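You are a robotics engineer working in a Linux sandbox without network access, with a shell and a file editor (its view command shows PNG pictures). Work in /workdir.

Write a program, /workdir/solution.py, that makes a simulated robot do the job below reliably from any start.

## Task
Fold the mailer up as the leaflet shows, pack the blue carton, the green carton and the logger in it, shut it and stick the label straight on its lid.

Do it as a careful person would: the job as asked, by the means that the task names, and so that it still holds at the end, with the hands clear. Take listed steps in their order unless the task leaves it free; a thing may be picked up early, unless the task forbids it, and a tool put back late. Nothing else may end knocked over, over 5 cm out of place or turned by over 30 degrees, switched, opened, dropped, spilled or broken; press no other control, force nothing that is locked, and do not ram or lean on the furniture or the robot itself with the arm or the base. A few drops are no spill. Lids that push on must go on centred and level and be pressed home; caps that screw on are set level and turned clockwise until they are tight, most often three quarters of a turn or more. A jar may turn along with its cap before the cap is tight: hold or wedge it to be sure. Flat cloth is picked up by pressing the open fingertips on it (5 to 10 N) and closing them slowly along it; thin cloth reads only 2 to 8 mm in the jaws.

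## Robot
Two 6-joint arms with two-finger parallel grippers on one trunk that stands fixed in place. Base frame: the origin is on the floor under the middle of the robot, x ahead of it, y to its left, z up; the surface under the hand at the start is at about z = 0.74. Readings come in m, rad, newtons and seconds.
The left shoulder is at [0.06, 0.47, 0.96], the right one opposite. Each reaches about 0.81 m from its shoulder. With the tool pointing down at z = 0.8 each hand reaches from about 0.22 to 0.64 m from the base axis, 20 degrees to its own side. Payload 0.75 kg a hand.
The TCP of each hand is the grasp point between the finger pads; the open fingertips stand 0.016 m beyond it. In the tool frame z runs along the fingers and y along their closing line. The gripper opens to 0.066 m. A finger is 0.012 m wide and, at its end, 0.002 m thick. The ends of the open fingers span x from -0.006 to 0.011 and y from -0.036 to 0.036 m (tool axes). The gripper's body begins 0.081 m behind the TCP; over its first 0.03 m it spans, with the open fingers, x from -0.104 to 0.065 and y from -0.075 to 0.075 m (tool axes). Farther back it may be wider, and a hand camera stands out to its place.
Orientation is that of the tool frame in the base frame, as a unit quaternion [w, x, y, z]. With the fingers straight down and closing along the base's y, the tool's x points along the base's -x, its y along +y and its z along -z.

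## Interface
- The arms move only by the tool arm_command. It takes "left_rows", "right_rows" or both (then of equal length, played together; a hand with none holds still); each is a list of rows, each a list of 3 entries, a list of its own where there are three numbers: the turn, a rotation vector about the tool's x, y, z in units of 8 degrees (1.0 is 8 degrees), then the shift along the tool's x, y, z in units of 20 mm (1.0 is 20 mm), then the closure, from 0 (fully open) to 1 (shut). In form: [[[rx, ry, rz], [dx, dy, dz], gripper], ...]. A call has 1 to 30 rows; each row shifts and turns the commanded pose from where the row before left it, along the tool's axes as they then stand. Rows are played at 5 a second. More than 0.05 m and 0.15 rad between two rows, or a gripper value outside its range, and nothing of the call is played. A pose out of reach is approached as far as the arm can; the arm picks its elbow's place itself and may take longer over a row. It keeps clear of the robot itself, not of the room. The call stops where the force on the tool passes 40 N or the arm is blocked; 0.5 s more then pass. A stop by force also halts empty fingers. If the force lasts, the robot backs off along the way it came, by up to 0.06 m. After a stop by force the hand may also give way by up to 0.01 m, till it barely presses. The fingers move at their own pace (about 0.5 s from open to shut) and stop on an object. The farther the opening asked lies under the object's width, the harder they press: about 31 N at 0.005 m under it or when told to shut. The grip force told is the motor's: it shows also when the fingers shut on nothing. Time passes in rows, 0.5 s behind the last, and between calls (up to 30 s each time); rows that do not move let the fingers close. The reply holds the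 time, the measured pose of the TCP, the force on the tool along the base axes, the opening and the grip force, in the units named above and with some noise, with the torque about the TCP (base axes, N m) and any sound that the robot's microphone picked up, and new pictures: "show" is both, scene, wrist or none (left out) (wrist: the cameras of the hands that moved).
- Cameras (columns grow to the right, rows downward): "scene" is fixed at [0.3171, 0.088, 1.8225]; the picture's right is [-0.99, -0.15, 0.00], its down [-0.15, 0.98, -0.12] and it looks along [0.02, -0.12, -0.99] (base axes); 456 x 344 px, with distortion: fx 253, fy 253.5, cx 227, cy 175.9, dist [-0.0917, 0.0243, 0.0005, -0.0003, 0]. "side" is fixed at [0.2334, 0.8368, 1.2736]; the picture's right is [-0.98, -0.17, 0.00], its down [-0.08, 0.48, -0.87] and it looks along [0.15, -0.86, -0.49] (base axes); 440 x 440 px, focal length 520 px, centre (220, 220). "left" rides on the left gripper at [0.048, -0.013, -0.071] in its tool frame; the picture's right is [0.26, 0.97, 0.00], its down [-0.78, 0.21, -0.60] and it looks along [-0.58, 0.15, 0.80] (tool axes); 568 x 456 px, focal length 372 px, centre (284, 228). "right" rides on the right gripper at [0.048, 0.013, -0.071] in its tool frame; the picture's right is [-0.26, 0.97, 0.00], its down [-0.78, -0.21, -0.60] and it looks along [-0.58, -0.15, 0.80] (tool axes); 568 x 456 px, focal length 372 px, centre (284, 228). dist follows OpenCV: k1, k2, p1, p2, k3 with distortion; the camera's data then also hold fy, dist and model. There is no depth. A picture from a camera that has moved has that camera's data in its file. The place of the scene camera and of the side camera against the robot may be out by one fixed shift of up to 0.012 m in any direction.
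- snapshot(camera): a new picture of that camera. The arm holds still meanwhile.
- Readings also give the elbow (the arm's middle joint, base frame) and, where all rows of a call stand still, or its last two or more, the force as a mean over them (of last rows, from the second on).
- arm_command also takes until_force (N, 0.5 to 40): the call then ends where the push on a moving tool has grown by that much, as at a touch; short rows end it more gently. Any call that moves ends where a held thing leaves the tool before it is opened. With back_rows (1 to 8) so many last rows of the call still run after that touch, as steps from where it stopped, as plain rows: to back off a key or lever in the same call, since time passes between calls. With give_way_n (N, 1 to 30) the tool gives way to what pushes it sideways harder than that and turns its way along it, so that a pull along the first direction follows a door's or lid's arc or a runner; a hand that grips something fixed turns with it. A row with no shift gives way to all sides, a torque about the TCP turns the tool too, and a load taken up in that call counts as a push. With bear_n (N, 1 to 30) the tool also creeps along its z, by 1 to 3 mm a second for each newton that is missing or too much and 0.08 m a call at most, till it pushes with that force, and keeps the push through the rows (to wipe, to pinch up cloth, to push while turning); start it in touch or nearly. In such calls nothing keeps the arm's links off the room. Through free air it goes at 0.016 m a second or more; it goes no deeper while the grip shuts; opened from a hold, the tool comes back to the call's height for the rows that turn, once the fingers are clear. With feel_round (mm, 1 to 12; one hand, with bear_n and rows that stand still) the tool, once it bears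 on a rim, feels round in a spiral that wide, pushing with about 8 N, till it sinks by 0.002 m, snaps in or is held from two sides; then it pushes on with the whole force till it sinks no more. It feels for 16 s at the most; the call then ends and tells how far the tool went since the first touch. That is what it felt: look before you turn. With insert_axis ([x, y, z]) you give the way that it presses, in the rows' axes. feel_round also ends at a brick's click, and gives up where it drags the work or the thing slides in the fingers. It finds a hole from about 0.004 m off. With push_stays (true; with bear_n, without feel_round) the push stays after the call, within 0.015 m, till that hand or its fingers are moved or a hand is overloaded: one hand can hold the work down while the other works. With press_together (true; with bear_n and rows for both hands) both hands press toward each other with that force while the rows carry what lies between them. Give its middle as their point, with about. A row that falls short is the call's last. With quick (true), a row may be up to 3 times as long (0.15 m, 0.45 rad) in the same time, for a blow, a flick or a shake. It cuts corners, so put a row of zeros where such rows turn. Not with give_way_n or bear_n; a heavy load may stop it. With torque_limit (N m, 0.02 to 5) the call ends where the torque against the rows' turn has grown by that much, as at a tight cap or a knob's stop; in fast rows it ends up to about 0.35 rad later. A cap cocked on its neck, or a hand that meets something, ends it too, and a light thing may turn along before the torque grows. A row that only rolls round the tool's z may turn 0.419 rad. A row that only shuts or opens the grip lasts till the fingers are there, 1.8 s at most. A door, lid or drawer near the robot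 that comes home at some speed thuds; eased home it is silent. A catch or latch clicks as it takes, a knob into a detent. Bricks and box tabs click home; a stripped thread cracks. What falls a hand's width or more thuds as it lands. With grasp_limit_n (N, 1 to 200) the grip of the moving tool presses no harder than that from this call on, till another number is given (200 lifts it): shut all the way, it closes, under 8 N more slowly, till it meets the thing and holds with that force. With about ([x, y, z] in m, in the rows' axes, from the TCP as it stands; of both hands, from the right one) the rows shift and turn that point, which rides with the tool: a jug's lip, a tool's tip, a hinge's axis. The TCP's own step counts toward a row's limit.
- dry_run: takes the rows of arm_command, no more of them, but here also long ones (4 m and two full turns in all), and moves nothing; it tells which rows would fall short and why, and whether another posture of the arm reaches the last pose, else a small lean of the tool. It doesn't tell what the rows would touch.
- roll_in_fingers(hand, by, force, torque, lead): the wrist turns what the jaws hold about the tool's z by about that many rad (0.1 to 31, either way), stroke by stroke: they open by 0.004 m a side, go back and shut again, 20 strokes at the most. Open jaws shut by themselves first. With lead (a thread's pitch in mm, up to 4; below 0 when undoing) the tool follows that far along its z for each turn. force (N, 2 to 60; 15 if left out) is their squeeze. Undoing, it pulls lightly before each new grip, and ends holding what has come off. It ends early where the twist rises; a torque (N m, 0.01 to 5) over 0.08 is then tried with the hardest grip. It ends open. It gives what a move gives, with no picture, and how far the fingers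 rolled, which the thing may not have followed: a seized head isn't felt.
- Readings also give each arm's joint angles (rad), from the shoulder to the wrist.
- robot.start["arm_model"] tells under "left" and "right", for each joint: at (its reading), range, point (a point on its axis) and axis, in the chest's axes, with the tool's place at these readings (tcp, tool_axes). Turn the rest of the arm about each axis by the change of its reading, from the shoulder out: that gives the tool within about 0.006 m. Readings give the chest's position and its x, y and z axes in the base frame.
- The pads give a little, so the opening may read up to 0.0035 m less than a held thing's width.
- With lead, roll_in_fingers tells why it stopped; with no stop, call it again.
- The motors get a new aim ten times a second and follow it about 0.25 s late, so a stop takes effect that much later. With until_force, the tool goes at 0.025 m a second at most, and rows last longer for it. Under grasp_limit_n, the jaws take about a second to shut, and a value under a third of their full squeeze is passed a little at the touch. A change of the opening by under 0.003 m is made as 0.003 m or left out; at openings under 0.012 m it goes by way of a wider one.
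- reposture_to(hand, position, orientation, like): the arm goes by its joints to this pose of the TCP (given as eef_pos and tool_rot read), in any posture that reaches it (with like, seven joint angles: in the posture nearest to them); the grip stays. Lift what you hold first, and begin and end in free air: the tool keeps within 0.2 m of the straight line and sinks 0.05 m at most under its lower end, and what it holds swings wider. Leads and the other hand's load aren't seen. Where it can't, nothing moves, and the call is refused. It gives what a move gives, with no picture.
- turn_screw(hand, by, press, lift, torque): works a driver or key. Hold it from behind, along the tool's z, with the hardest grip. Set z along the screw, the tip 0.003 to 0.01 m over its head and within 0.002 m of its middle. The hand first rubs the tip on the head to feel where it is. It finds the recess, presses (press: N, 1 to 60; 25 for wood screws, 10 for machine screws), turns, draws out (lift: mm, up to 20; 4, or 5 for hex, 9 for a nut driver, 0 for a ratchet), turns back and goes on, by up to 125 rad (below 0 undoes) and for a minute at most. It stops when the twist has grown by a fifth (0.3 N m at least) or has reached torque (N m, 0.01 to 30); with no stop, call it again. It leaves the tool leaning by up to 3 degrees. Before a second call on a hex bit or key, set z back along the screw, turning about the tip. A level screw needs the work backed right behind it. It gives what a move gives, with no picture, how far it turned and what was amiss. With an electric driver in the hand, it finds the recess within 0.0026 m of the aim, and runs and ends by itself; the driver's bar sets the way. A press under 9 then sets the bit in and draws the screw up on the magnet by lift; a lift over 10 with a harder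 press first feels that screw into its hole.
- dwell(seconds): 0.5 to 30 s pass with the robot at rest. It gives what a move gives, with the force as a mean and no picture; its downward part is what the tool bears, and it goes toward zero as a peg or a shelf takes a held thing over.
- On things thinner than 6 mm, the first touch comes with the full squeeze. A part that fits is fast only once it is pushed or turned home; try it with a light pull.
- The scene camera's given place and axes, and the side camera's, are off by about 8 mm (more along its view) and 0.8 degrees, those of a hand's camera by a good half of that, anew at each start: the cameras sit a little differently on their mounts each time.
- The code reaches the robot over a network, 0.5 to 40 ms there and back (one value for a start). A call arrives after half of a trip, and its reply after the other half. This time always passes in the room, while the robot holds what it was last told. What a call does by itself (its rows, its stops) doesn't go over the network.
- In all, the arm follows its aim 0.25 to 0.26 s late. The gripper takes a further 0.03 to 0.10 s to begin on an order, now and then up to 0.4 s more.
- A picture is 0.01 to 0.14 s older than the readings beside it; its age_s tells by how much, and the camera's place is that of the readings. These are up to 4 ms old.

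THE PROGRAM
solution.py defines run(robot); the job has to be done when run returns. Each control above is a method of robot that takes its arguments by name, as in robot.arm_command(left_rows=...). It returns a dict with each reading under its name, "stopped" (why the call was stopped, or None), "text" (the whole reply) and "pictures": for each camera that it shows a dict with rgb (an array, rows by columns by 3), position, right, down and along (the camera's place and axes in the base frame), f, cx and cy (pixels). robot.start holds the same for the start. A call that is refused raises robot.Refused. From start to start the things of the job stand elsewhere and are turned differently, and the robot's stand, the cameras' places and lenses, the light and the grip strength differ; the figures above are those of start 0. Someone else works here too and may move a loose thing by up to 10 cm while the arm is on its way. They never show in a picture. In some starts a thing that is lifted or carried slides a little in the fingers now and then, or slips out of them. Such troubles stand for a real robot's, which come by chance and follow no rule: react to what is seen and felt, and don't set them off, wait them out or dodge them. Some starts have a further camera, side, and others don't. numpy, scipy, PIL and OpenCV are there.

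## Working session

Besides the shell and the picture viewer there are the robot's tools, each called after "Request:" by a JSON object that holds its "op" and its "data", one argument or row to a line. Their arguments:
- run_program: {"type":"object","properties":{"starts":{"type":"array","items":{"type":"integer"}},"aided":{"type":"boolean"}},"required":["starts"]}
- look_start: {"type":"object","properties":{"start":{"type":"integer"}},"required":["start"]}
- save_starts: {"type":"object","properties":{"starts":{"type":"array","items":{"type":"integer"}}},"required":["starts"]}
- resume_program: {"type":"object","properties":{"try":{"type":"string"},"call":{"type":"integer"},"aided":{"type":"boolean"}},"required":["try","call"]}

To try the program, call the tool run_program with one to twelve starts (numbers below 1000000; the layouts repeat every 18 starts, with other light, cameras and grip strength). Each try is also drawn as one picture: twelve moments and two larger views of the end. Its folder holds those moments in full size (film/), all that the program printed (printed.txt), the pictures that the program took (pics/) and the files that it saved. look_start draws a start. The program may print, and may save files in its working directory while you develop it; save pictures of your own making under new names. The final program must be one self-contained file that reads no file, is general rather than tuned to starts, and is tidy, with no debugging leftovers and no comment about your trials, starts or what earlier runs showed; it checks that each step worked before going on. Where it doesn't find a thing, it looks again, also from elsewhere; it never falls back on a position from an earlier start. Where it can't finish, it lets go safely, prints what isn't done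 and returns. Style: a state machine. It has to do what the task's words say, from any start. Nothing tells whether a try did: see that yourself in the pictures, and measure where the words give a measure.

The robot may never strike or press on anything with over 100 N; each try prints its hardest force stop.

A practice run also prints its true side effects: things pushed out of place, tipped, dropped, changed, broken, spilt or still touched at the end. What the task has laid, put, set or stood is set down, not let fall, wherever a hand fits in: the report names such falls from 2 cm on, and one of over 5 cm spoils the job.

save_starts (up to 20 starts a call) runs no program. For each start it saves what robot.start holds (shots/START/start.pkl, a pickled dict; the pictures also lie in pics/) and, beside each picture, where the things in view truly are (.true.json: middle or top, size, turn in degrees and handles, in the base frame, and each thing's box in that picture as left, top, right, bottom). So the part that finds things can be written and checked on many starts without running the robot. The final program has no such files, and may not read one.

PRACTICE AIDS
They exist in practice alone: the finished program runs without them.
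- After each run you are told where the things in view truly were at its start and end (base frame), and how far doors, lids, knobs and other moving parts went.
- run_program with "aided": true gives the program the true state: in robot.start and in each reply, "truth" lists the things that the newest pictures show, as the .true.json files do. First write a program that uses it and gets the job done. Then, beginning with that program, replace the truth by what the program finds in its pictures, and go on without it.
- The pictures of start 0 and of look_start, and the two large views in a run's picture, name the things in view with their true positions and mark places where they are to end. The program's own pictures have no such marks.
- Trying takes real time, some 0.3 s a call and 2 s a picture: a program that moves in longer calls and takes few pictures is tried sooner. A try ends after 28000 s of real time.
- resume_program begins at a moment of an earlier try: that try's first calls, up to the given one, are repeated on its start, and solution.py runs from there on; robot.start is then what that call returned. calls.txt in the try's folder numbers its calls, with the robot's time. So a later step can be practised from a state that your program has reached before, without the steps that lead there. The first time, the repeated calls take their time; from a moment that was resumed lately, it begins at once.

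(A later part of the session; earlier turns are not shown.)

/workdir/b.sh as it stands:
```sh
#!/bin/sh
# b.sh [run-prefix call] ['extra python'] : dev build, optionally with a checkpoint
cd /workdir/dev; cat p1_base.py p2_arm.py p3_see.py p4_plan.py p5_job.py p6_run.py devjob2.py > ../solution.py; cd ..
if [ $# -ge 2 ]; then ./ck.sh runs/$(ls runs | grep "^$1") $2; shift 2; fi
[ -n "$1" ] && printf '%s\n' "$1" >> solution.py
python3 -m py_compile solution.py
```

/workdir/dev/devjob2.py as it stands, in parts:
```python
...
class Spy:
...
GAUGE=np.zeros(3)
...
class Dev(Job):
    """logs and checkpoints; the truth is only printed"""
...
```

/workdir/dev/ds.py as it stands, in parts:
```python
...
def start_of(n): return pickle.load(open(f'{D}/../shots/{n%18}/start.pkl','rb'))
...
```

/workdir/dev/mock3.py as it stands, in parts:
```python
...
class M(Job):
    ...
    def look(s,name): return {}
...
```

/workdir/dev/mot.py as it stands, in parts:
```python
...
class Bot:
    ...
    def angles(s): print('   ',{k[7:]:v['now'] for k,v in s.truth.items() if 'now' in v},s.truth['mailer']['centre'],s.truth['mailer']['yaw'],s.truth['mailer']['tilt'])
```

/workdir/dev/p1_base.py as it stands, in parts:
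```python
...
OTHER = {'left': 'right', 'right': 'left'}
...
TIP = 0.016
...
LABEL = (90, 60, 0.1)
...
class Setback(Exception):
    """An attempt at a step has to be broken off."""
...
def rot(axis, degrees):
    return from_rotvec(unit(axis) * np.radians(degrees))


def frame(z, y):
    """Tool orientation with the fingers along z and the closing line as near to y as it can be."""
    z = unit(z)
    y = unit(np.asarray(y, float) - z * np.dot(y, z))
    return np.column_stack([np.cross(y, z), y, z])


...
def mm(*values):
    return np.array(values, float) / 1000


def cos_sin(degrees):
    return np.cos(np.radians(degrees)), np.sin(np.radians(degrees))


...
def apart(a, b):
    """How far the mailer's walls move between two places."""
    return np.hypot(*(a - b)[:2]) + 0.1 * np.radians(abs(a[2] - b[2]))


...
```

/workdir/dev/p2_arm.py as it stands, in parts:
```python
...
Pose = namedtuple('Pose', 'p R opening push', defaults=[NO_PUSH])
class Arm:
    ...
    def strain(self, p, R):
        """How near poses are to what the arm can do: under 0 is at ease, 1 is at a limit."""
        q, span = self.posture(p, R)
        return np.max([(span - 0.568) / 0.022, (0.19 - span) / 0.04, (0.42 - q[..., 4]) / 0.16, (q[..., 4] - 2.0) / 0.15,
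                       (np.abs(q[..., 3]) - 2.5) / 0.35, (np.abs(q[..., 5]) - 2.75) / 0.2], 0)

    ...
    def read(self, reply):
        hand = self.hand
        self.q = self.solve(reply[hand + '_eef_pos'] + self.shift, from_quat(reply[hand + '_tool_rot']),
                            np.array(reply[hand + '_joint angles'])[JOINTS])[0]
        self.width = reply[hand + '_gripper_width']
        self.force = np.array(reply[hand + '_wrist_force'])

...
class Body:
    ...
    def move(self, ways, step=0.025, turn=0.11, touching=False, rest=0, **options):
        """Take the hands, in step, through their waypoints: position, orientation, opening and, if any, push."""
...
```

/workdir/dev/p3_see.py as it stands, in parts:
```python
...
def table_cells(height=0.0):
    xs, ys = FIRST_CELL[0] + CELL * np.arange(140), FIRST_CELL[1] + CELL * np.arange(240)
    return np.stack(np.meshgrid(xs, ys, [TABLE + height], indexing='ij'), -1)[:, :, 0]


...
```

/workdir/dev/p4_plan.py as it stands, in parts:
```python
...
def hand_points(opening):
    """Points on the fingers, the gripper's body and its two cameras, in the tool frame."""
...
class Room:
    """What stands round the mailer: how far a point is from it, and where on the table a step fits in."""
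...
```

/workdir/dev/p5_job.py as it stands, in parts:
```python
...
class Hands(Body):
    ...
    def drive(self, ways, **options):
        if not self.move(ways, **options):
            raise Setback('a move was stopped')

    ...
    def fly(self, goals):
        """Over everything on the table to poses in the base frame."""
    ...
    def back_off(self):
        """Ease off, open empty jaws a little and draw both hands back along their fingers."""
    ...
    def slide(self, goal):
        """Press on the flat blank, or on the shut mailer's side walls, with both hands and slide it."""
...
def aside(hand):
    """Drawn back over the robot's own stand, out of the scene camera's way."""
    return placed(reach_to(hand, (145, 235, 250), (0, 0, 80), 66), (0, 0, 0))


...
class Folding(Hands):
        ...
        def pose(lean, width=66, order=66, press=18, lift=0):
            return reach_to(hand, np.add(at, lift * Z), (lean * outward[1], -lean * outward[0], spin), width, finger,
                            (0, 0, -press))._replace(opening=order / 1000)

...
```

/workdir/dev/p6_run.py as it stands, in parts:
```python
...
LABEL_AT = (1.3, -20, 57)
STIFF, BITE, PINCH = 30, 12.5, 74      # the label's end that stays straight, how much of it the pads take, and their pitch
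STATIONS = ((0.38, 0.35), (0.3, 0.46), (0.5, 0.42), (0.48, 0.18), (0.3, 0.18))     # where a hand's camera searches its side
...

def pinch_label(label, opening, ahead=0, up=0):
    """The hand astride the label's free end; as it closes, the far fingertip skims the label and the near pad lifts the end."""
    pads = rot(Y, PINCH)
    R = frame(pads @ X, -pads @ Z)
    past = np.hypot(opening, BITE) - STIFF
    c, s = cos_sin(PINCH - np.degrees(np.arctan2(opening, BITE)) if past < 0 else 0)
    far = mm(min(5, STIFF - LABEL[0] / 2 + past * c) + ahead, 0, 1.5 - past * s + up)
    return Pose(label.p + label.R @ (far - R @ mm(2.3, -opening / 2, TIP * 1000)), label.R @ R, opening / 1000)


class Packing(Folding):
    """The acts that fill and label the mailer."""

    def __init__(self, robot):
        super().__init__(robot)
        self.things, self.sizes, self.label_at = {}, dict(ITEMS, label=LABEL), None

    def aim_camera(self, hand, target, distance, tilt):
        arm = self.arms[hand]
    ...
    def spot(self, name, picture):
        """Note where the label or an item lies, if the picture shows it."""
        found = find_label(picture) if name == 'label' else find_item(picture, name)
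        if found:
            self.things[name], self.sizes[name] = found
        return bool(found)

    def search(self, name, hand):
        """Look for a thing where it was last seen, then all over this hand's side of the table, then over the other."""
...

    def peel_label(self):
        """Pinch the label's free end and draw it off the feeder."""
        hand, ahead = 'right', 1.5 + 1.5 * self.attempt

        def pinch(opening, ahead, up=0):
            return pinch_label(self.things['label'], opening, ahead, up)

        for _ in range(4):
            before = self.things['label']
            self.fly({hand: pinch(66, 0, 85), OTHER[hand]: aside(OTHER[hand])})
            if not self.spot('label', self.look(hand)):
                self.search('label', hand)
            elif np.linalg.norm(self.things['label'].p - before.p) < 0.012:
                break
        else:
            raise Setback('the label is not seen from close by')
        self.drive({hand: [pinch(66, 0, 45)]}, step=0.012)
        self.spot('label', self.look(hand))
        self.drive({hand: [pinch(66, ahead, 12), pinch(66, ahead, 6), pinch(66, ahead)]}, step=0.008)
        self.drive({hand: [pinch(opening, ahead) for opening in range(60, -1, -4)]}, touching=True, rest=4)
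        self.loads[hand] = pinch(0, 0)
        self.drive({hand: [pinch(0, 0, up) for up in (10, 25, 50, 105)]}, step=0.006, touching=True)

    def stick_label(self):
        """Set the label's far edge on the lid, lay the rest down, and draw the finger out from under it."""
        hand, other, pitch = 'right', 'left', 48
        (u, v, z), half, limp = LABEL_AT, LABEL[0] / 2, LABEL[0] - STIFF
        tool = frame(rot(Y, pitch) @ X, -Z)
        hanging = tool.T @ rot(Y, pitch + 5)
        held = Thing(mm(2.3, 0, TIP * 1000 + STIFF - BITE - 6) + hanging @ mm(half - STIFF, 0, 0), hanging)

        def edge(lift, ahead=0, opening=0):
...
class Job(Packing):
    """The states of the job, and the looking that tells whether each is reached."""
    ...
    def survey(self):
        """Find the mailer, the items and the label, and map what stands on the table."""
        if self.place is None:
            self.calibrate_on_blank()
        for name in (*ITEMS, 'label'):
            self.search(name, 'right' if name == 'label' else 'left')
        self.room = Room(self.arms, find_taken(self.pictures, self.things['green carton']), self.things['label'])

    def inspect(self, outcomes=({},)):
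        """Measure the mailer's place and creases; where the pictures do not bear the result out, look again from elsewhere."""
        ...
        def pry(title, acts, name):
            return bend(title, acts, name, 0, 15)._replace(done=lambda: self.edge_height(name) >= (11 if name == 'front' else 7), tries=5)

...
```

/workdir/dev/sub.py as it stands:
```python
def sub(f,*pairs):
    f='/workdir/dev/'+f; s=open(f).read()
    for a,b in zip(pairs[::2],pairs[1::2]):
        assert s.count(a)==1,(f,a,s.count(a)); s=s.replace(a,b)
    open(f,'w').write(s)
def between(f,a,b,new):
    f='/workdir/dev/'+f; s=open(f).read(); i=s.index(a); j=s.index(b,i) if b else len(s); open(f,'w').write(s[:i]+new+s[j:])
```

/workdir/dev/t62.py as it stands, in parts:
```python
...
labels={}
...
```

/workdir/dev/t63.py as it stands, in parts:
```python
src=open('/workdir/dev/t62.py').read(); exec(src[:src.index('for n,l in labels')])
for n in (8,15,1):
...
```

```bash
cd /workdir/dev; cp p6_run.py p6_v4.py; cp p5_job.py p5_v4.py; cat > /tmp/e.py <<'E'
exec(open('/workdir/dev/sub.py').read())
sub('p6_run.py',"STIFF, BITE, PINCH = 30, 12.5, 74      # the label's end that stays straight, how much of it the pads take, and their pitch",
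"STIFF, BITE = 30, 14     # the label's end that stays straight, and how much of it the pads take")
between('p6_run.py','def pinch_label(','class Packing','''def pinch_label(label, pitch, turn, opening, ahead=0, up=0):
    """The hand astride the label's free end, its pads pitched down; as it closes, the lower pad rises and bends the end up."""
    pads = rot(Y, pitch)
    R = frame(pads @ rot(Z, turn) @ X, -pads @ Z)
    gap = max(opening - 2, 0)
    below = np.clip((pads @ [BITE, 0, gap])[2], 0, 7)
    c, s = cos_sin(max(0, pitch - np.degrees(np.arctan2(gap, BITE))))
    tip = mm(STIFF * (1 - c) - LABEL[0] / 2 + ahead, 0, STIFF * s - below + up) + pads @ mm(BITE, 0, 0)
    return Pose(label.p + label.R @ (tip - R @ mm(2.3, opening / 2, TIP * 1000)), label.R @ R, opening / 1000)


''')
between('p6_run.py','    def peel_label(self):','    def stick_label','''    def label_grip(self):
        """The flattest pitch of the pads, and their turn, with which the hand gets at the label."""
        def cost(grip):
            poses = [pinch_label(self.things['label'], *grip, *row) for row in ((66, -14, 70), (56, -14), (34,), (22,), (0,))]
            gap = min(self.room.gap(hand_points(pose.opening) @ pose.R.T + pose.p, False).min() for pose in poses)
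            return max(0.3, (0.014 - gap) / 0.01, *(self.arms['right'].strain(pose.p, pose.R) for pose in poses)) + grip[0] / 50 + abs(grip[1]) / 150

        return min(((pitch, turn) for pitch in range(52, 73, 4) for turn in range(-30, 31, 5)), key=cost)

    def peel_label(self):
        """Pinch the label's free end and draw it off the feeder."""
        hand, ahead = 'right', (0, 2, -1, 3, 1)[self.attempt]

        def pinch(opening, ahead=ahead, up=0):
            return pinch_label(self.things['label'], *self.grip, opening, ahead, up)

        for _ in range(4):
            before, self.grip = self.things['label'], self.label_grip()
            self.fly({hand: pinch(66, -14, 70), OTHER[hand]: aside(OTHER[hand])})
            if not self.spot('label', self.look(hand)):
                self.search('label', hand)
            elif np.linalg.norm(self.things['label'].p - before.p) < 0.012:
                break
        else:
            raise Setback('the label is not seen from close by')
        self.drive({hand: [pinch(66, -14, 40)]}, step=0.012)
        self.spot('label', self.look(hand))
        self.drive({hand: [pinch(56, -14, 10), pinch(56, -14), pinch(56)]}, step=0.006)
        self.drive({hand: [pinch(opening) for opening in (*range(50, 5, -4), 0)]}, touching=True, rest=4)
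        if self.arms[hand].width > 0.004:
            self.drive({hand: [pinch(opening) for opening in (22, 34, 56)] + [pinch(56, -14), pinch(56, -14, 70)]}, step=0.008, touching=True)
            raise Setback("the label's end has not come flat between the pads")
        self.loads[hand] = pinch(0)
        self.drive({hand: [pinch(0, ahead, up) for up in (10, 25, 50, 105)]}, step=0.006, touching=True)

''')
E
python3 /tmp/e.py; cat > e50.py <<'E'
# label window scan / tuck + slide trace
def scan(job):
    s=job; hand='right'; s.grip=s.label_grip(); print('grip',s.grip)
    def top(): s.look('left'); t=s.robot.truth['label']; return t
    for grip in ([s.grip]+[(62,s.grip[1])]*(s.grip[0]<58)):
        def pinch(opening,ahead=0,up=0): return pinch_label(s.things['label'],*grip,opening,ahead,up)
        s.fly({hand:pinch(66,-14,70),'left':aside('left')}); s.spot('label',s.look(hand))
        s.drive({hand:[pinch(66,-14,40)]},step=0.012); s.spot('label',s.look(hand))
        for ahead,up in ((0,0),(-2,0),(-4,0),(-6,0),(-8,0),(0,2.5),(0,-2),(2,0),(4,0),(6,0)):
            s.drive({hand:[pinch(56,-14,10),pinch(56,-14,up),pinch(56,ahead,up)]},step=0.006)
            ok=s.move({hand:[pinch(o,ahead,up) for o in (*range(50,5,-4),0)]},touching=True,rest=4)
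            w=s.arms[hand].width; s.look(hand); s.look('scene'); t=s.robot.truth['label']; l=s.things['label']
            print('  ',grip,ahead,up,'ok',ok,'w %.1f'%(w*1000),'top',t['foot_top_z'],'tilt',t['tilt'],(np.array(t['centre'])+GAUGE-l.p)@l.R*1000,'F',s.arms[hand].force)
            s.move({hand:[pinch(o,ahead,up) for o in (10,16,22,34,56)]+[pinch(56,-14),pinch(56,-14,40)]},step=0.008,touching=True)
            s.look('scene'); s.look(hand); t=s.robot.truth['label']
            if t['foot_top_z'][1]>0.818 or t['foot_top_z'][0]<0.81 or np.linalg.norm((np.array(t['centre'])+GAUGE-l.p)[:2])>0.004: print('   left at',t['foot_top_z'],(np.array(t['centre'])+GAUGE-l.p)@l.R*1000); s.spot('label',s.look(hand))
def tuck(job,places):
    global TRACE
    s=job
    for goal,hand in places:
        goal=np.array(goal)/[1000,1000,1]; s.state='slide'
        for _ in range(3):
            if apart(goal,s.place)<0.012: break
            TRACE=True
            try: s.slide(goal)
            except Setback as e: print(e); s.back_off()
            TRACE=False; s.inspect()
        for k in range(3):
            s.state='pry the tuck'; TRACE=True
            try: s.pry((263,40),(1,0),32,11,hand)
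            except Setback as e: print(e); s.back_off()
            TRACE=False; s.inspect([{'tuck':a} for a in (15,0,5,10,20)])
            if s.angles['tuck']>7: return
def run2(robot):
    job=Dev(Spy(robot)); t0=time.time(); x=round(job.robot.truth['mailer']['centre'][0]*100)
    try:
        job.survey(); job.inspect()
        if x==26: tuck(job,[((343,59,-7),'left')][:0]+[((395,58,40),'left')])
        elif x==32: tuck(job,[((389,-17,-38),'right')])
        else: scan(job)
    except Exception: print(traceback.format_exc()[-700:])
    pickle.dump(job.log,open('log.pkl','wb')); print('calls',job.robot.n,'real %.0f s'%(time.time()-t0))
E
cd ..; cat > dev/t64.py <<'E'
src=open('/workdir/dev/t62.py').read(); exec(src[:src.index('arm=')])
class R: start=start_of(0)
j=Job(R); j.room=Room(j.arms,table_cells()[...,0]>0.68,labels[0])
for n,l in labels.items(): j.things['label']=l; print(n,j.label_grip(),end='; ')
E
python3 dev/t64.py; ./b.sh "$(cat dev/e50.py)"
```

```text
0 (52, -15); 1 (72, 15); 2 (52, -15); 3 (52, -20); 4 (60, 0); 5 (56, 5); 6 (52, -5); 7 (52, -10); 8 (72, 0); 9 (52, 0); 10 (60, -5); 11 (52, -10); 12 (52, 0); 13 (52, 0); 14 (52, 0); 15 (72, 0); 16 (52, -5); 17 (52, 0); 
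```

```bash
cd /workdir; cat >> dev/t64.py <<'E'
print()
for n in (1,8,15,4,10):
    l=labels[n]; print(n,end=' ')
    for a in (56,60,64,68,72):
        def c(b):
            poses = [pinch_label(l,a,b,*row) for row in ((66, -14, 70), (56, -14), (34,), (22,), (0,))]
            gaps=[j.room.gap(hand_points(pose.opening) @ pose.R.T + pose.p, False).min() for pose in poses]
            st=max(j.arms['right'].strain(pose.p, pose.R) for pose in poses)
            return max((0.014-min(gaps))/0.01,st),b,st,min(gaps)*1000,np.argmin(gaps)
        print('| %d: b%d st %.1f gap %.0f@%d'%(a,*min(c(b) for b in range(-60,81,5))[1:]),end=' ')
    print()
E
python3 dev/t64.py | tail -5
```

```text
1 | 56: b80 st 0.4 gap 29@3 | 60: b80 st 0.7 gap 29@3 | 64: b80 st 1.1 gap 30@3 | 68: b15 st 0.9 gap 9@1 | 72: b15 st 0.2 gap 16@1 
8 | 56: b20 st 1.6 gap -5@1 | 60: b25 st 1.5 gap -2@1 | 64: b0 st -0.1 gap 1@1 | 68: b0 st 0.0 gap 4@1 | 72: b0 st -0.1 gap 11@1 
15 | 56: b10 st 1.7 gap -4@1 | 60: b-15 st -0.3 gap -1@1 | 64: b-15 st -0.5 gap 3@1 | 68: b-20 st -1.1 gap 6@1 | 72: b0 st 0.3 gap 11@1 
4 | 56: b-55 st -1.7 gap 32@3 | 60: b-55 st -1.8 gap 35@3 | 64: b-50 st -2.3 gap 34@1 | 68: b-50 st -2.3 gap 38@3 | 72: b-45 st -2.8 gap 39@3 
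10 | 56: b25 st 0.4 gap 11@2 | 60: b-5 st 0.4 gap 11@2 | 64: b-10 st -0.4 gap 15@1 | 68: b-10 st -0.4 gap 20@1 | 72: b-15 st -1.3 gap 24@1 
```

```bash
cd /workdir/dev; cat > /tmp/e.py <<'E'
exec(open('/workdir/dev/sub.py').read())
sub('p6_run.py',"def pinch_label(label, pitch, turn, opening, ahead=0, up=0):","def pinch_label(label, pitch, turn, opening, back=0, up=0, ahead=0):",
"R @ mm(2.3, opening / 2, TIP * 1000)), label.R @ R","R @ mm(2.3, opening / 2, TIP * 1000 + back)), label.R @ R",
"((66, -14, 70), (56, -14), (34,), (22,), (0,))","((66, 30, 45), (66, 30), (66,), (34,), (22,), (0,))",
"max(0.3, (0.014 - gap) / 0.01,","max(0.4, (0.012 - gap) / 0.01,",
"range(52, 73, 4) for turn in range(-30, 31, 5)","range(52, 73, 2) for turn in range(-30, 31, 5)",
'''        def pinch(opening, ahead=ahead, up=0):
            return pinch_label(self.things['label'], *self.grip, opening, ahead, up)''','''        def pinch(opening, back=0, up=0):
            return pinch_label(self.things['label'], *self.grip, opening, back, up, ahead)''',
"self.fly({hand: pinch(66, -14, 70), OTHER","self.fly({hand: pinch(66, 30, 45), OTHER",
"[pinch(66, -14, 40)]","[pinch(66, 30, 12)]",
"[pinch(56, -14, 10), pinch(56, -14), pinch(56)]","[pinch(66, 30), pinch(66)]",
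"for opening in (*range(50, 5, -4), 0)]}","for opening in (*range(62, 5, -4), 0)]}",
"for opening in (22, 34, 56)] + [pinch(56, -14), pinch(56, -14, 70)]}","for opening in (22, 34, 66)] + [pinch(66, 30), pinch(66, 30, 45)]}",
"pinch(0, ahead, up) for up","pinch(0, 0, up) for up")
sub('e50.py',"def pinch(opening,ahead=0,up=0): return pinch_label(s.things['label'],*grip,opening,ahead,up)","def pinch(opening,ahead=0,up=0,back=0): return pinch_label(s.things['label'],*grip,opening,back,up,ahead)",
"pinch(66,-14,70)","pinch(66,0,45,30)","[pinch(66,-14,40)]","[pinch(66,0,12,30)]","[pinch(56,-14,10),pinch(56,-14,up),pinch(56,ahead,up)]","[pinch(66,ahead,up,30),pinch(66,ahead,up)]",
"range(50,5,-4)","range(62,5,-4)","(10,16,22,34,56)]+[pinch(56,-14),pinch(56,-14,40)]","(10,16,22,34,66)]+[pinch(66,ahead,up,30),pinch(66,0,12,30)]",
"+[(62,s.grip[1])]*(s.grip[0]<58)","")
E
python3 /tmp/e.py; cd ..; python3 dev/t64.py | head -1;  ./b.sh "$(cat dev/e50.py)"
```

```text
0 (52, -10); 1 (66, -20); 2 (52, -15); 3 (52, -15); 4 (56, -5); 5 (54, 5); 6 (52, -5); 7 (52, -10); 8 (68, 0); 9 (52, 0); 10 (60, -5); 11 (52, -10); 12 (52, 0); 13 (52, 0); 14 (52, 0); 15 (62, -5); 16 (52, -5); 17 (52, 0); 
```

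Request:
{"op": "run_program", "data": {
  "starts": [62,56,64,58],
  "aided": true
}}

```text
start 62: the program ran to its end; ended at 176 s after 115 calls; force stops 0; side effects: none; picture: runs/075_start62/film.png
truly, at the start (base frame, m): mailer middle [0.273, 0.053, 0.741], turned -121.0 degrees; blue carton middle [0.412, 0.4, 0.763], turned -69.0 degrees; mailer inside top [0.277, 0.051, 0.743], turned -121.0 degrees; green carton middle [0.342, 0.373, 0.758], turned -69.0 degrees; logger middle [0.275, 0.347, 0.757], turned -69.0 degrees; label middle [0.293, -0.31, 0.815], turned -89.0 degrees; mailer back wall middle [0.343, 0.01, 0.741], turned to -0.0 degrees (shut 90.0, open 0.0); mailer front wall middle [0.204, 0.095, 0.741], turned to 0.0 degrees (shut 90.0, open 0.0); mailer right outer wall middle [0.209, -0.053, 0.741], turned to -0.0 degrees (shut 90.0, open 0.0); mailer right back ear middle [0.282, -0.088, 0.741], turned to 0.0 degrees (shut 90.0, open 0.0); mailer left outer wall middle [0.337, 0.158, 0.741], turned to -0.0 degrees (shut 90.0, open 0.0); mailer left back ear middle [0.402, 0.11, 0.741], turned to 0.0 degrees (shut 90.0, open 0.0); mailer right wall top middle [0.193, -0.079, 0.741], turned to 0.0 degrees (shut 90.0, open 0.0); mailer lid middle [0.412, -0.031, 0.741], turned to -0.0 degrees (shut 90.0, open 0.0); mailer left front ear middle [0.265, 0.193, 0.741], turned to -0.0 degrees (shut 90.0, open 0.0); mailer left wall top middle [0.353, 0.185, 0.741], turned to 0.0 degrees (shut 90.0, open 0.0)
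truly, at the end (base frame, m): mailer middle [0.273, 0.053, 0.741], turned -121.0 degrees; blue carton middle [0.412, 0.4, 0.763], turned -69.0 degrees; mailer inside top [0.277, 0.051, 0.743], turned -121.0 degrees; green carton middle [0.342, 0.373, 0.758], turned -69.0 degrees; logger middle [0.275, 0.347, 0.757], turned -69.0 degrees; label middle [0.283, -0.31, 0.814], turned -88.0 degrees; label feeder middle [0.33, -0.309, 0.777], turned -89.0 degrees; mailer right lid wing middle [0.358, -0.121, 0.741], turned to 0.0 degrees (shut 90.0, open 0.0); mailer right inner wall middle [0.178, -0.105, 0.741], turned to 0.0 degrees (shut 90.0, open 0.0); mailer right back ear middle [0.282, -0.088, 0.741], turned to 0.0 degrees (shut 90.0, open 0.0); mailer right wall top middle [0.193, -0.079, 0.741], turned to 0.0 degrees (shut 90.0, open 0.0); mailer right outer wall middle [0.209, -0.053, 0.741], turned to -0.0 degrees (shut 90.0, open 0.0); mailer left front ear middle [0.265, 0.193, 0.741], turned to -0.0 degrees (shut 90.0, open 0.0); mailer front wall middle [0.204, 0.095, 0.741], turned to 0.0 degrees (shut 90.0, open 0.0); mailer lid middle [0.412, -0.031, 0.741], turned to -0.0 degrees (shut 90.0, open 0.0); mailer left outer wall middle [0.337, 0.158, 0.741], turned to -0.0 degrees (shut 90.0, open 0.0)
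truly, parts that move: mailer back wall turns from 90 (shut) to 0 (open) degrees: -0 at the start, -0 to -0 on the way, -0 at the end; mailer front wall turns from 90 (shut) to 0 (open) degrees: 0 at the start, 0 to 0 on the way, 0 at the end; mailer right outer wall turns from 90 (shut) to 0 (open) degrees: -0 at the start, -0 to -0 on the way, -0 at the end; mailer right back ear turns from 90 (shut) to 0 (open) degrees: 0 at the start, 0 to 0 on the way, 0 at the end; mailer left outer wall turns from 90 (shut) to 0 (open) degrees: -0 at the start, -0 to -0 on the way, -0 at the end; mailer left back ear turns from 90 (shut) to 0 (open) degrees: 0 at the start, 0 to 0 on the way, 0 at the end; mailer right wall top turns from 90 (shut) to 0 (open) degrees: 0 at the start, 0 to 0 on the way, 0 at the end; mailer lid turns from 90 (shut) to 0 (open) degrees: -0 at the start, -0 to -0 on the way, -0 at the end
   (70, 0) 4 0 ok True w 0.0 top [0.813, 0.816] tilt 1 [-2.5 -1.2 -2.5] F [ 0.8  0.6 -6.3]
   (70, 0) 6 0 ok True w 0.0 top [0.814, 0.816] tilt 0 [-2.5 -1.2 -1.5] F [ 0.   0.8 -6.9]
calls 115 real 218 s

start 56: the program ran to its end; ended at 184 s after 118 calls; force stops 0; side effects: none; picture: runs/075_start56/film.png
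truly, at the start (base frame, m): mailer middle [0.353, 0.07, 0.741], turned -92.0 degrees; blue carton middle [0.359, 0.452, 0.763], turned 73.0 degrees; mailer inside top [0.357, 0.069, 0.743], turned -92.0 degrees; green carton middle [0.431, 0.429, 0.758], turned 73.0 degrees; logger middle [0.499, 0.408, 0.757], turned 73.0 degrees; label middle [0.416, -0.32, 0.815], turned -66.0 degrees; mailer right front ear middle [0.268, -0.043, 0.741], turned to -0.0 degrees (shut 90.0, open 0.0); mailer front wall middle [0.272, 0.073, 0.741], turned to 0.0 degrees (shut 90.0, open 0.0); mailer right outer wall middle [0.348, -0.054, 0.741], turned to -0.0 degrees (shut 90.0, open 0.0); mailer right wall top middle [0.347, -0.085, 0.741], turned to 0.0 degrees (shut 90.0, open 0.0); mailer right inner wall middle [0.346, -0.115, 0.741], turned to 0.0 degrees (shut 90.0, open 0.0); mailer right back ear middle [0.429, -0.05, 0.741], turned to 0.0 degrees (shut 90.0, open 0.0); mailer back wall middle [0.435, 0.066, 0.741], turned to -0.0 degrees (shut 90.0, open 0.0); mailer left front ear middle [0.278, 0.189, 0.741], turned to -0.0 degrees (shut 90.0, open 0.0); mailer left outer wall middle [0.358, 0.193, 0.741], turned to -0.0 degrees (shut 90.0, open 0.0); sample board middle [0.431, 0.429, 0.744], turned 73.0 degrees
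truly, at the end (base frame, m): mailer middle [0.353, 0.07, 0.741], turned -92.0 degrees; blue carton middle [0.359, 0.452, 0.763], turned 73.0 degrees; mailer inside top [0.357, 0.069, 0.743], turned -92.0 degrees; green carton middle [0.431, 0.429, 0.758], turned 73.0 degrees; logger middle [0.499, 0.408, 0.757], turned 73.0 degrees; label middle [0.401, -0.325, 0.814], turned -65.0 degrees; label feeder middle [0.451, -0.304, 0.777], turned -66.0 degrees; mailer right inner wall middle [0.346, -0.115, 0.741], turned to 0.0 degrees (shut 90.0, open 0.0); mailer right wall top middle [0.347, -0.085, 0.741], turned to 0.0 degrees (shut 90.0, open 0.0); mailer left front ear middle [0.278, 0.189, 0.741], turned to -0.0 degrees (shut 90.0, open 0.0); mailer right outer wall middle [0.348, -0.054, 0.741], turned to -0.0 degrees (shut 90.0, open 0.0); mailer right back ear middle [0.429, -0.05, 0.741], turned to 0.0 degrees (shut 90.0, open 0.0); mailer right front ear middle [0.268, -0.043, 0.741], turned to -0.0 degrees (shut 90.0, open 0.0); mailer front wall middle [0.272, 0.073, 0.741], turned to 0.0 degrees (shut 90.0, open 0.0); mailer left wall top middle [0.359, 0.224, 0.741], turned to 0.0 degrees (shut 90.0, open 0.0); mailer left inner wall middle [0.361, 0.254, 0.741], turned to 0.0 degrees (shut 90.0, open 0.0)
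truly, parts that move: mailer right front ear turns from 90 (shut) to 0 (open) degrees: -0 at the start, -0 to -0 on the way, -0 at the end; mailer front wall turns from 90 (shut) to 0 (open) degrees: 0 at the start, 0 to 0 on the way, 0 at the end; mailer right outer wall turns from 90 (shut) to 0 (open) degrees: -0 at the start, -0 to -0 on the way, -0 at the end; mailer right wall top turns from 90 (shut) to 0 (open) degrees: 0 at the start, 0 to 0 on the way, 0 at the end; mailer right inner wall turns from 90 (shut) to 0 (open) degrees: 0 at the start, 0 to 0 on the way, 0 at the end; mailer right back ear turns from 90 (shut) to 0 (open) degrees: 0 at the start, 0 to 0 on the way, 0 at the end; mailer back wall turns from 90 (shut) to 0 (open) degrees: -0 at the start, -0 to -0 on the way, -0 at the end; mailer left front ear turns from 90 (shut) to 0 (open) degrees: -0 at the start, -0 to -0 on the way, -0 at the end
  spot label [-1.   0.4  2.4] 0.2 
   (52, -15) 6 0 ok True w 0.0 top [0.814, 0.816] tilt 0 [ 1.  -0.4 -1.4] F [-1.6  1.5 -4.6]
calls 118 real 223 s

start 64: the program ran to its end; ended at 205 s after 117 calls; force stops 0; side effects: none; picture: runs/075_start64/film.png
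truly, at the start (base frame, m): mailer middle [0.258, 0.022, 0.741], turned -75.0 degrees; blue carton middle [0.256, 0.35, 0.763], turned 116.0 degrees; mailer inside top [0.262, 0.023, 0.743], turned -75.0 degrees; green carton middle [0.324, 0.382, 0.758], turned 116.0 degrees; logger middle [0.389, 0.413, 0.757], turned 116.0 degrees; label middle [0.335, -0.298, 0.815], turned -75.0 degrees; mailer back wall middle [0.337, 0.044, 0.741], turned to -0.0 degrees (shut 90.0, open 0.0); mailer right outer wall middle [0.29, -0.097, 0.741], turned to -0.0 degrees (shut 90.0, open 0.0); mailer right back ear middle [0.366, -0.069, 0.741], turned to 0.0 degrees (shut 90.0, open 0.0); mailer front wall middle [0.18, 0.001, 0.741], turned to 0.0 degrees (shut 90.0, open 0.0); mailer right wall top middle [0.299, -0.127, 0.741], turned to 0.0 degrees (shut 90.0, open 0.0); mailer right front ear middle [0.211, -0.111, 0.741], turned to -0.0 degrees (shut 90.0, open 0.0); mailer lid middle [0.414, 0.064, 0.741], turned to -0.0 degrees (shut 90.0, open 0.0); sample board middle [0.324, 0.382, 0.744], turned 116.0 degrees; mailer left outer wall middle [0.226, 0.141, 0.741], turned to -0.0 degrees (shut 90.0, open 0.0); mailer left back ear middle [0.305, 0.155, 0.741], turned to 0.0 degrees (shut 90.0, open 0.0)
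truly, at the end (base frame, m): mailer middle [0.241, -0.002, 0.742], turned -74.0 degrees; blue carton middle [0.256, 0.35, 0.763], turned 116.0 degrees; mailer inside top [0.245, -0.001, 0.743], turned -74.0 degrees; green carton middle [0.324, 0.382, 0.758], turned 116.0 degrees; logger middle [0.389, 0.413, 0.757], turned 116.0 degrees; label middle [0.335, -0.298, 0.815], turned -75.0 degrees; mailer left inner wall middle [0.19, 0.176, 0.742], turned to -0.0 degrees (shut 90.0, open 0.0); mailer left wall top middle [0.199, 0.146, 0.742], turned to -0.0 degrees (shut 90.0, open 0.0); mailer left outer wall middle [0.207, 0.117, 0.742], turned to 0.1 degrees (shut 90.0, open 0.0); mailer right front ear middle [0.196, -0.136, 0.742], turned to 0.0 degrees (shut 90.0, open 0.0); mailer left front ear middle [0.132, 0.088, 0.742], turned to 0.0 degrees (shut 90.0, open 0.0); mailer right wall top middle [0.283, -0.151, 0.742], turned to -0.0 degrees (shut 90.0, open 0.0); mailer right inner wall middle [0.291, -0.18, 0.742], turned to -0.0 degrees (shut 90.0, open 0.0); mailer right outer wall middle [0.275, -0.121, 0.742], turned to 0.0 degrees (shut 90.0, open 0.0); mailer left back ear middle [0.286, 0.131, 0.742], turned to 0.3 degrees (shut 90.0, open 0.0); mailer front wall middle [0.163, -0.024, 0.742], turned to 0.2 degrees (shut 90.0, open 0.0)
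truly, parts that move: mailer back wall turns from 90 (shut) to 0 (open) degrees: -0 at the start, -0.1 to -0 on the way, -0 at the end; mailer right outer wall turns from 90 (shut) to 0 (open) degrees: -0 at the start, -0 to 0.1 on the way, 0 at the end; mailer right back ear turns from 90 (shut) to 0 (open) degrees: 0 at the start, 0 to 0.1 on the way, 0.1 at the end; mailer front wall turns from 90 (shut) to 0 (open) degrees: 0 at the start, 0 to 0.2 on the way, 0.2 at the end; mailer right wall top turns from 90 (shut) to 0 (open) degrees: 0 at the start, 0 to 0 on the way, -0 at the end; mailer right front ear turns from 90 (shut) to 0 (open) degrees: -0 at the start, -0 to -0 on the way, 0 at the end; mailer lid turns from 90 (shut) to 0 (open) degrees: -0 at the start, -0.1 to -0 on the way, 0 at the end; mailer left outer wall turns from 90 (shut) to 0 (open) degrees: -0 at the start, -0 to 0.1 on the way, 0.1 at the end
      113 l tip [228.   39.4  87.8] err [-0.4 -0.5 -0.2] F [ 1.1  0.  -5.7] w 66.0
  [117] tuck=9(10) | [239.7  -1.7  15.6] [-0.7 -0.2 -0.4] 
calls 117 real 227 s

start 58: the program ran to its end; ended at 124 s after 72 calls; force stops 0; side effects: none; picture: runs/075_start58/film.png
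truly, at the start (base frame, m): mailer middle [0.324, -0.04, 0.741], turned -126.0 degrees; blue carton middle [0.389, 0.283, 0.763], turned -174.0 degrees; mailer inside top [0.328, -0.042, 0.743], turned -126.0 degrees; green carton middle [0.381, 0.357, 0.758], turned -174.0 degrees; logger middle [0.373, 0.429, 0.757], turned -174.0 degrees; label middle [0.337, -0.311, 0.815], turned -104.0 degrees; mailer front wall middle [0.258, 0.008, 0.741], turned to 0.0 degrees (shut 90.0, open 0.0); mailer right outer wall middle [0.252, -0.14, 0.741], turned to -0.0 degrees (shut 90.0, open 0.0); mailer right front ear middle [0.192, -0.087, 0.741], turned to -0.0 degrees (shut 90.0, open 0.0); mailer back wall middle [0.391, -0.087, 0.741], turned to -0.0 degrees (shut 90.0, open 0.0); mailer right wall top middle [0.234, -0.165, 0.741], turned to 0.0 degrees (shut 90.0, open 0.0); mailer left front ear middle [0.327, 0.101, 0.741], turned to -0.0 degrees (shut 90.0, open 0.0); mailer left outer wall middle [0.396, 0.061, 0.741], turned to -0.0 degrees (shut 90.0, open 0.0); mailer right back ear middle [0.322, -0.181, 0.741], turned to 0.0 degrees (shut 90.0, open 0.0); sample board middle [0.381, 0.357, 0.744], turned -174.0 degrees; mailer right inner wall middle [0.217, -0.19, 0.741], turned to 0.0 degrees (shut 90.0, open 0.0)
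truly, at the end (base frame, m): mailer middle [0.384, -0.019, 0.742], turned -130.0 degrees; blue carton middle [0.389, 0.283, 0.763], turned -174.0 degrees; mailer inside top [0.387, -0.022, 0.743], turned -130.0 degrees; green carton middle [0.381, 0.357, 0.758], turned -174.0 degrees; logger middle [0.373, 0.429, 0.757], turned -174.0 degrees; label middle [0.337, -0.311, 0.815], turned -104.0 degrees; mailer left front ear middle [0.399, 0.121, 0.742], turned to 0.0 degrees (shut 90.0, open 0.0); mailer right inner wall middle [0.265, -0.16, 0.742], turned to -0.0 degrees (shut 90.0, open 0.0); label feeder middle [0.374, -0.32, 0.777], turned -104.0 degrees; mailer right wall top middle [0.284, -0.137, 0.742], turned to -0.0 degrees (shut 90.0, open 0.0); mailer front wall middle [0.323, 0.033, 0.742], turned to 0.2 degrees (shut 90.0, open 0.0); mailer left outer wall middle [0.465, 0.075, 0.742], turned to 0.3 degrees (shut 90.0, open 0.0); mailer right outer wall middle [0.304, -0.113, 0.742], turned to 0.0 degrees (shut 90.0, open 0.0); mailer left wall top middle [0.485, 0.098, 0.742], turned to -0.0 degrees (shut 90.0, open 0.0); mailer right back ear middle [0.37, -0.16, 0.742], turned to 0.1 degrees (shut 90.0, open 0.0); mailer left inner wall middle [0.504, 0.121, 0.742], turned to -0.0 degrees (shut 90.0, open 0.0)
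truly, parts that move: mailer front wall turns from 90 (shut) to 0 (open) degrees: 0 at the start, 0 to 0.2 on the way, 0.2 at the end; mailer right outer wall turns from 90 (shut) to 0 (open) degrees: -0 at the start, -0 to 0.1 on the way, 0 at the end; mailer right front ear turns from 90 (shut) to 0 (open) degrees: -0 at the start, -0 to -0 on the way, 0 at the end; mailer back wall turns from 90 (shut) to 0 (open) degrees: -0 at the start, -0 to -0 on the way, -0 at the end; mailer right wall top turns from 90 (shut) to 0 (open) degrees: 0 at the start, 0 to 0 on the way, -0 at the end; mailer left front ear turns from 90 (shut) to 0 (open) degrees: -0 at the start, -0 to -0 on the way, 0 at the end; mailer left outer wall turns from 90 (shut) to 0 (open) degrees: -0 at the start, -0 to 0.6 on the way, 0.3 at the end; mailer right back ear turns from 90 (shut) to 0 (open) degrees: 0 at the start, 0 to 0.1 on the way, 0.1 at the end
      68 r tip [227.9  39.8  89.3] err [-1.2 -0.2  0.8] F [ 1.2  1.6 -5.2] w 66.0
  [72] tuck=9(10) | [384.6 -19.  -40.5] [ 0.3 -0.8 -0.5] 
calls 72 real 136 s
```

```bash
cd /workdir; for n in 62 56; do tail -n +6 runs/075_start$n/out.txt | cut -c1-130; done; echo; tail -n +7 runs/075_start64/out.txt | cut -c1-110 | head -70
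```

```text
  [39]  | [274.4  50.6 -31.3] [ 0.3 -0.1 -0.3] 
grip (70, 0)
  spot label [-1.9  1.5  1.8] -0.4 
  spot label [-1.9  1.3  1.7] -0.3 
   (70, 0) 0 0 ok True w 0.0 top [0.815, 0.844] tilt 1 [ 9.9 -0.4 13.3] F [-0.6  0.3 -6.6]
   (70, 0) -2 0 ok True w 0.0 top [0.815, 0.844] tilt 0 [ 9.9 -1.4 12.3] F [ 0.6  0.2 -4.7]
   (70, 0) -4 0 ok True w 0.0 top [0.815, 0.844] tilt 0 [ 8.9 -0.4 13.3] F [ 0.2 -1.6 -4.5]
   (70, 0) -6 0 ok True w 0.0 top [0.815, 0.843] tilt 0 [11.9 -0.4 12.3] F [-0.2 -4.3  0.6]
   (70, 0) -8 0 ok True w 0.0 top [0.815, 0.843] tilt 0 [11.9 -0.4 12.3] F [-1.  -4.7  2.3]
   (70, 0) 0 2.5 ok True w 0.0 top [0.815, 0.846] tilt 5 [10.9 -1.4 14.3] F [-0.2  0.  -5.6]
   (70, 0) 0 -2 ok True w 0.4 top [0.815, 0.852] tilt 15 [ 7.9 -1.3 16.3] F [-0.9 -0.2 -5.1]
   left at [0.815, 0.836] [-5.1 -1.2  9.3]
  NOT SEEN label
   (70, 0) 2 0 ok True w 0.0 top [0.815, 0.847] tilt 7 [11.9 -0.4 14.3] F [-0.9 -0.5 -4.9]
   left at [0.813, 0.816] [-4.1 -1.2 -1.7]
  spot label [-1.5  1.3  1.5] 0.1 
   (70, 0) 4 0 ok True w 0.0 top [0.813, 0.816] tilt 1 [-2.5 -1.2 -2.5] F [ 0.8  0.6 -6.3]
   (70, 0) 6 0 ok True w 0.0 top [0.814, 0.816] tilt 0 [-2.5 -1.2 -1.5] F [ 0.   0.8 -6.9]
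calls 115 real 218 s
  [39]  | [352.7  69.9  -2.2] [-0.   0.1 -0.2] 
grip (52, -15)
  spot label [-0.1  0.9  1.6] 0.2 
  spot label [-0.5  1.1  1.4] 0.5 
   (52, -15) 0 0 ok True w 0.0 top [0.815, 0.841] tilt 2 [ 6.3 -0.4 11.6] F [-0.5  1.2 -3.7]
   (52, -15) -2 0 ok True w 0.0 top [0.815, 0.839] tilt 1 [ 5.8 -1.3 10.6] F [-1.3  1.  -2.6]
   (52, -15) -4 0 ok True w 0.0 top [0.815, 0.839] tilt 0 [ 5.8 -1.3 10.6] F [-1.7  1.5 -3.4]
   (52, -15) -6 0 ok True w 0.0 top [0.815, 0.841] tilt 2 [ 0.1 -2.  11.6] F [-1.5  0.  -4.3]
   left at [0.813, 0.816] [-6.7 -2.2 -1.4]
  spot label [-0.1  0.4  1.3] 0.8 
   (52, -15) -8 0 ok True w 0.0 top [0.814, 0.874] tilt 81 [-19.6  -0.1  27.7] F [-4.  -2.7  1.8]
   (52, -15) 0 2.5 ok True w 0.0 top [0.815, 0.844] tilt 9 [ 4.6 -0.3 13.7] F [-1.7  0.4 -4.6]
   left at [0.815, 0.845] [-19.3   7.5  13.7]
  NOT SEEN label
   (52, -15) 0 -2 ok True w 0.4 top [0.815, 0.849] tilt 18 [-0.9  4.5 15.7] F [ 0.1  1.1 -4. ]
   left at [0.815, 0.852] [-32.9  11.5  17.7]
  NOT SEEN label
   (52, -15) 2 0 ok True w 2.0 top [0.815, 0.858] tilt 38 [-9.6  9.6 19.7] F [-2.3  0.4 -3.5]
   left at [0.815, 0.835] [-11.3   8.2   8.7]
  NOT SEEN label
   (52, -15) 4 0 ok True w 0.4 top [0.815, 0.846] tilt 10 [ 5.8  4.7 13.7] F [ 0.1  0.3 -4. ]
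   left at [0.813, 0.816] [-8.5  2.4 -2.3]
  spot label [-1.   0.4  2.4] 0.2 
   (52, -15) 6 0 ok True w 0.0 top [0.814, 0.816] tilt 0 [ 1.  -0.4 -1.4] F [-1.6  1.5 -4.6]
calls 118 real 223 s

  slide [395.  58.  40.]
   > 44 left hand out of reach, approached as far as the arm can: row 5 (row 5: the arm would meet the robot's
      44 l tip [19.5 81.6  2.1] err [-0.5  1.5 -1.2] F [1.4 0.  7.4] w 0.0
      44 r tip [19.9 80.9  3.2] err [-0.1  0.9 -0.2] F [-0.4  0.1  9.1] w 0.0
a move was stopped
      45 l tip [ 14.6 101.2  63.1] err [-1.3  4.4 -8.8] F [ 3.7 -7.2 -6. ] w 12.1
      45 r tip [  9.4 100.   57.9] err [ -6.5   3.6 -15.1] F [ 5.1  7.2 -6.1] w 12.1
  [49]  | [254.8  16.8  14.5] [-0.6 -0.6 -0.5] 
  slide [395.  58.  40.]
   > 54 left hand out of reach, approached as far as the arm can: row 4 (row 4: the arm would meet the robot's
      54 l tip [19.2 81.2  3.1] err [-0.7  1.3 -0.3] F [-2.4  4.4  4. ] w 0.0
      54 r tip [19.7 81.   3.5] err [-0.2  1.   0.2] F [-0.2 -0.6  7.2] w 0.0
a move was stopped
      55 l tip [15.7 96.  68.5] err [-0.1 -0.4 -4.6] F [ 3.8 -7.5 -6.5] w 12.1
      55 r tip [10.3 99.7 62. ] err [ -5.6   3.4 -11.3] F [ 5.5  7.5 -6.5] w 12.1
  [59]  | [253.1  11.2  14.2] [-0.3 -0.3  0.2] 
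  slide [395.  58.  40.]
   > 64 left hand out of reach, approached as far as the arm can: row 4 (row 4: the arm would meet the robot's
      64 l tip [19.1 80.   2.7] err [-0.9  0.  -0.6] F [-2.8  5.6  3.6] w 0.0
      64 r tip [22.  81.5  3.6] err [1.9 1.5 0.3] F [1.9 0.7 5.1] w 0.0
a move was stopped
      65 l tip [15.7 93.4 68. ] err [ 0.1 -1.6 -4.8] F [ 2.8 -7.4 -5.5] w 12.1
      65 r tip [10.5 99.7 60.6] err [ -7.3   2.9 -12.9] F [ 4.4  6.4 -5.3] w 12.1
  [69]  | [250.6   4.2  13.9] [-0.8 -0.3 -0.1] 
      74 l tip [236.4  38.4   2.7] err [ 0.5 -1.5 -0.2] F [-3.9  2.7 17.3] w 66.0
      75 l tip [234.5  39.5   2. ] err [-1.4 -0.5 -0.5] F [ 2.7 -2.2 20.1] w 66.0
      76 l tip [234.4  39.7   1. ] err [-1.4 -0.3 -0.5] F [-3.4  2.5 22.5] w 65.7
      77 l tip [232.3  39.3   1.4] err [-0.9 -0.6 -0.3] F [11.5 -9.  12.3] w 61.7
      79 l tip [222.9  41.5  14.4] err [-5.8  1.5 -3.9] F [ 5.1 -6.7  9.7] w 46.2
      80 l tip [229.5  41.2  19.8] err [0.6 1.2 1.4] F [-1.4  6.   3.1] w 65.7
      81 l tip [227.1  37.4  89.8] err [-1.8 -2.5  1.4] F [ 1.  -0.5 -5.4] w 66.0
  [85]  | [250.6   3.6  14.3] [-0.9  0.2 -0.7] 
      90 l tip [236.8  38.5   2.8] err [ 0.9 -1.4 -0.1] F [-0.7 -1.2 19.5] w 65.7
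      91 l tip [235.9  40.1   2.2] err [-0.1  0.1 -0.3] F [ 4.5 -2.1 20.5] w 66.0
      92 l tip [236.   40.    1.1] err [ 0.2 -0.1 -0.5] F [-8.3  9.1 24.7] w 66.0
      93 l tip [232.9  40.1   1.6] err [-0.3  0.2 -0.1] F [ 11.6 -10.   11.8] w 60.1
      95 l tip [224.6  42.5  14.1] err [-3.4  2.4 -3.8] F [ 4.2 -6.2 10.7] w 45.6
      96 l tip [231.   41.7  19.5] err [2.8 1.7 1.5] F [-1.5  4.4  2.8] w 65.4
      97 l tip [225.9  38.1  88.5] err [-2.2 -1.9  0.5] F [ 2.7 -3.1 -5.7] w 66.0
  [101] tuck=5(6) | [247.1   1.7  14.9] [-0.3  0.2 -0.1] 
      106 l tip [235.2  39.2   2.6] err [-0.8 -0.8 -0.3] F [ 2.8 -4.8 18.5] w 65.4
      107 l tip [235.   39.9   2.1] err [-0.9 -0.  -0.4] F [ 4.2 -3.5 20.8] w 66.0
      108 l tip [235.2  40.1   0.9] err [-0.7  0.2 -0.5] F [-8.2  7.6 24.8] w 66.0
      109 l tip [232.6  40.    1.3] err [-0.5  0.1 -0.3] F [ 10.1 -10.7  11.5] w 60.5
      111 l tip [228.2  44.4  14.4] err [-0.   4.4 -3.5] F [ 5.1 -6.2  9.4] w 47.1
      112 l tip [231.6  42.7  19.6] err [3.1 2.7 1.6] F [-1.1  2.6  2.7] w 65.4
      113 l tip [228.   39.4  87.8] err [-0.4 -0.5 -0.2] F [ 1.1  0.  -5.7] w 66.0
  [117] tuck=9(10) | [239.7  -1.7  15.6] [-0.7 -0.2 -0.4] 
calls 117 real 227 s
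```

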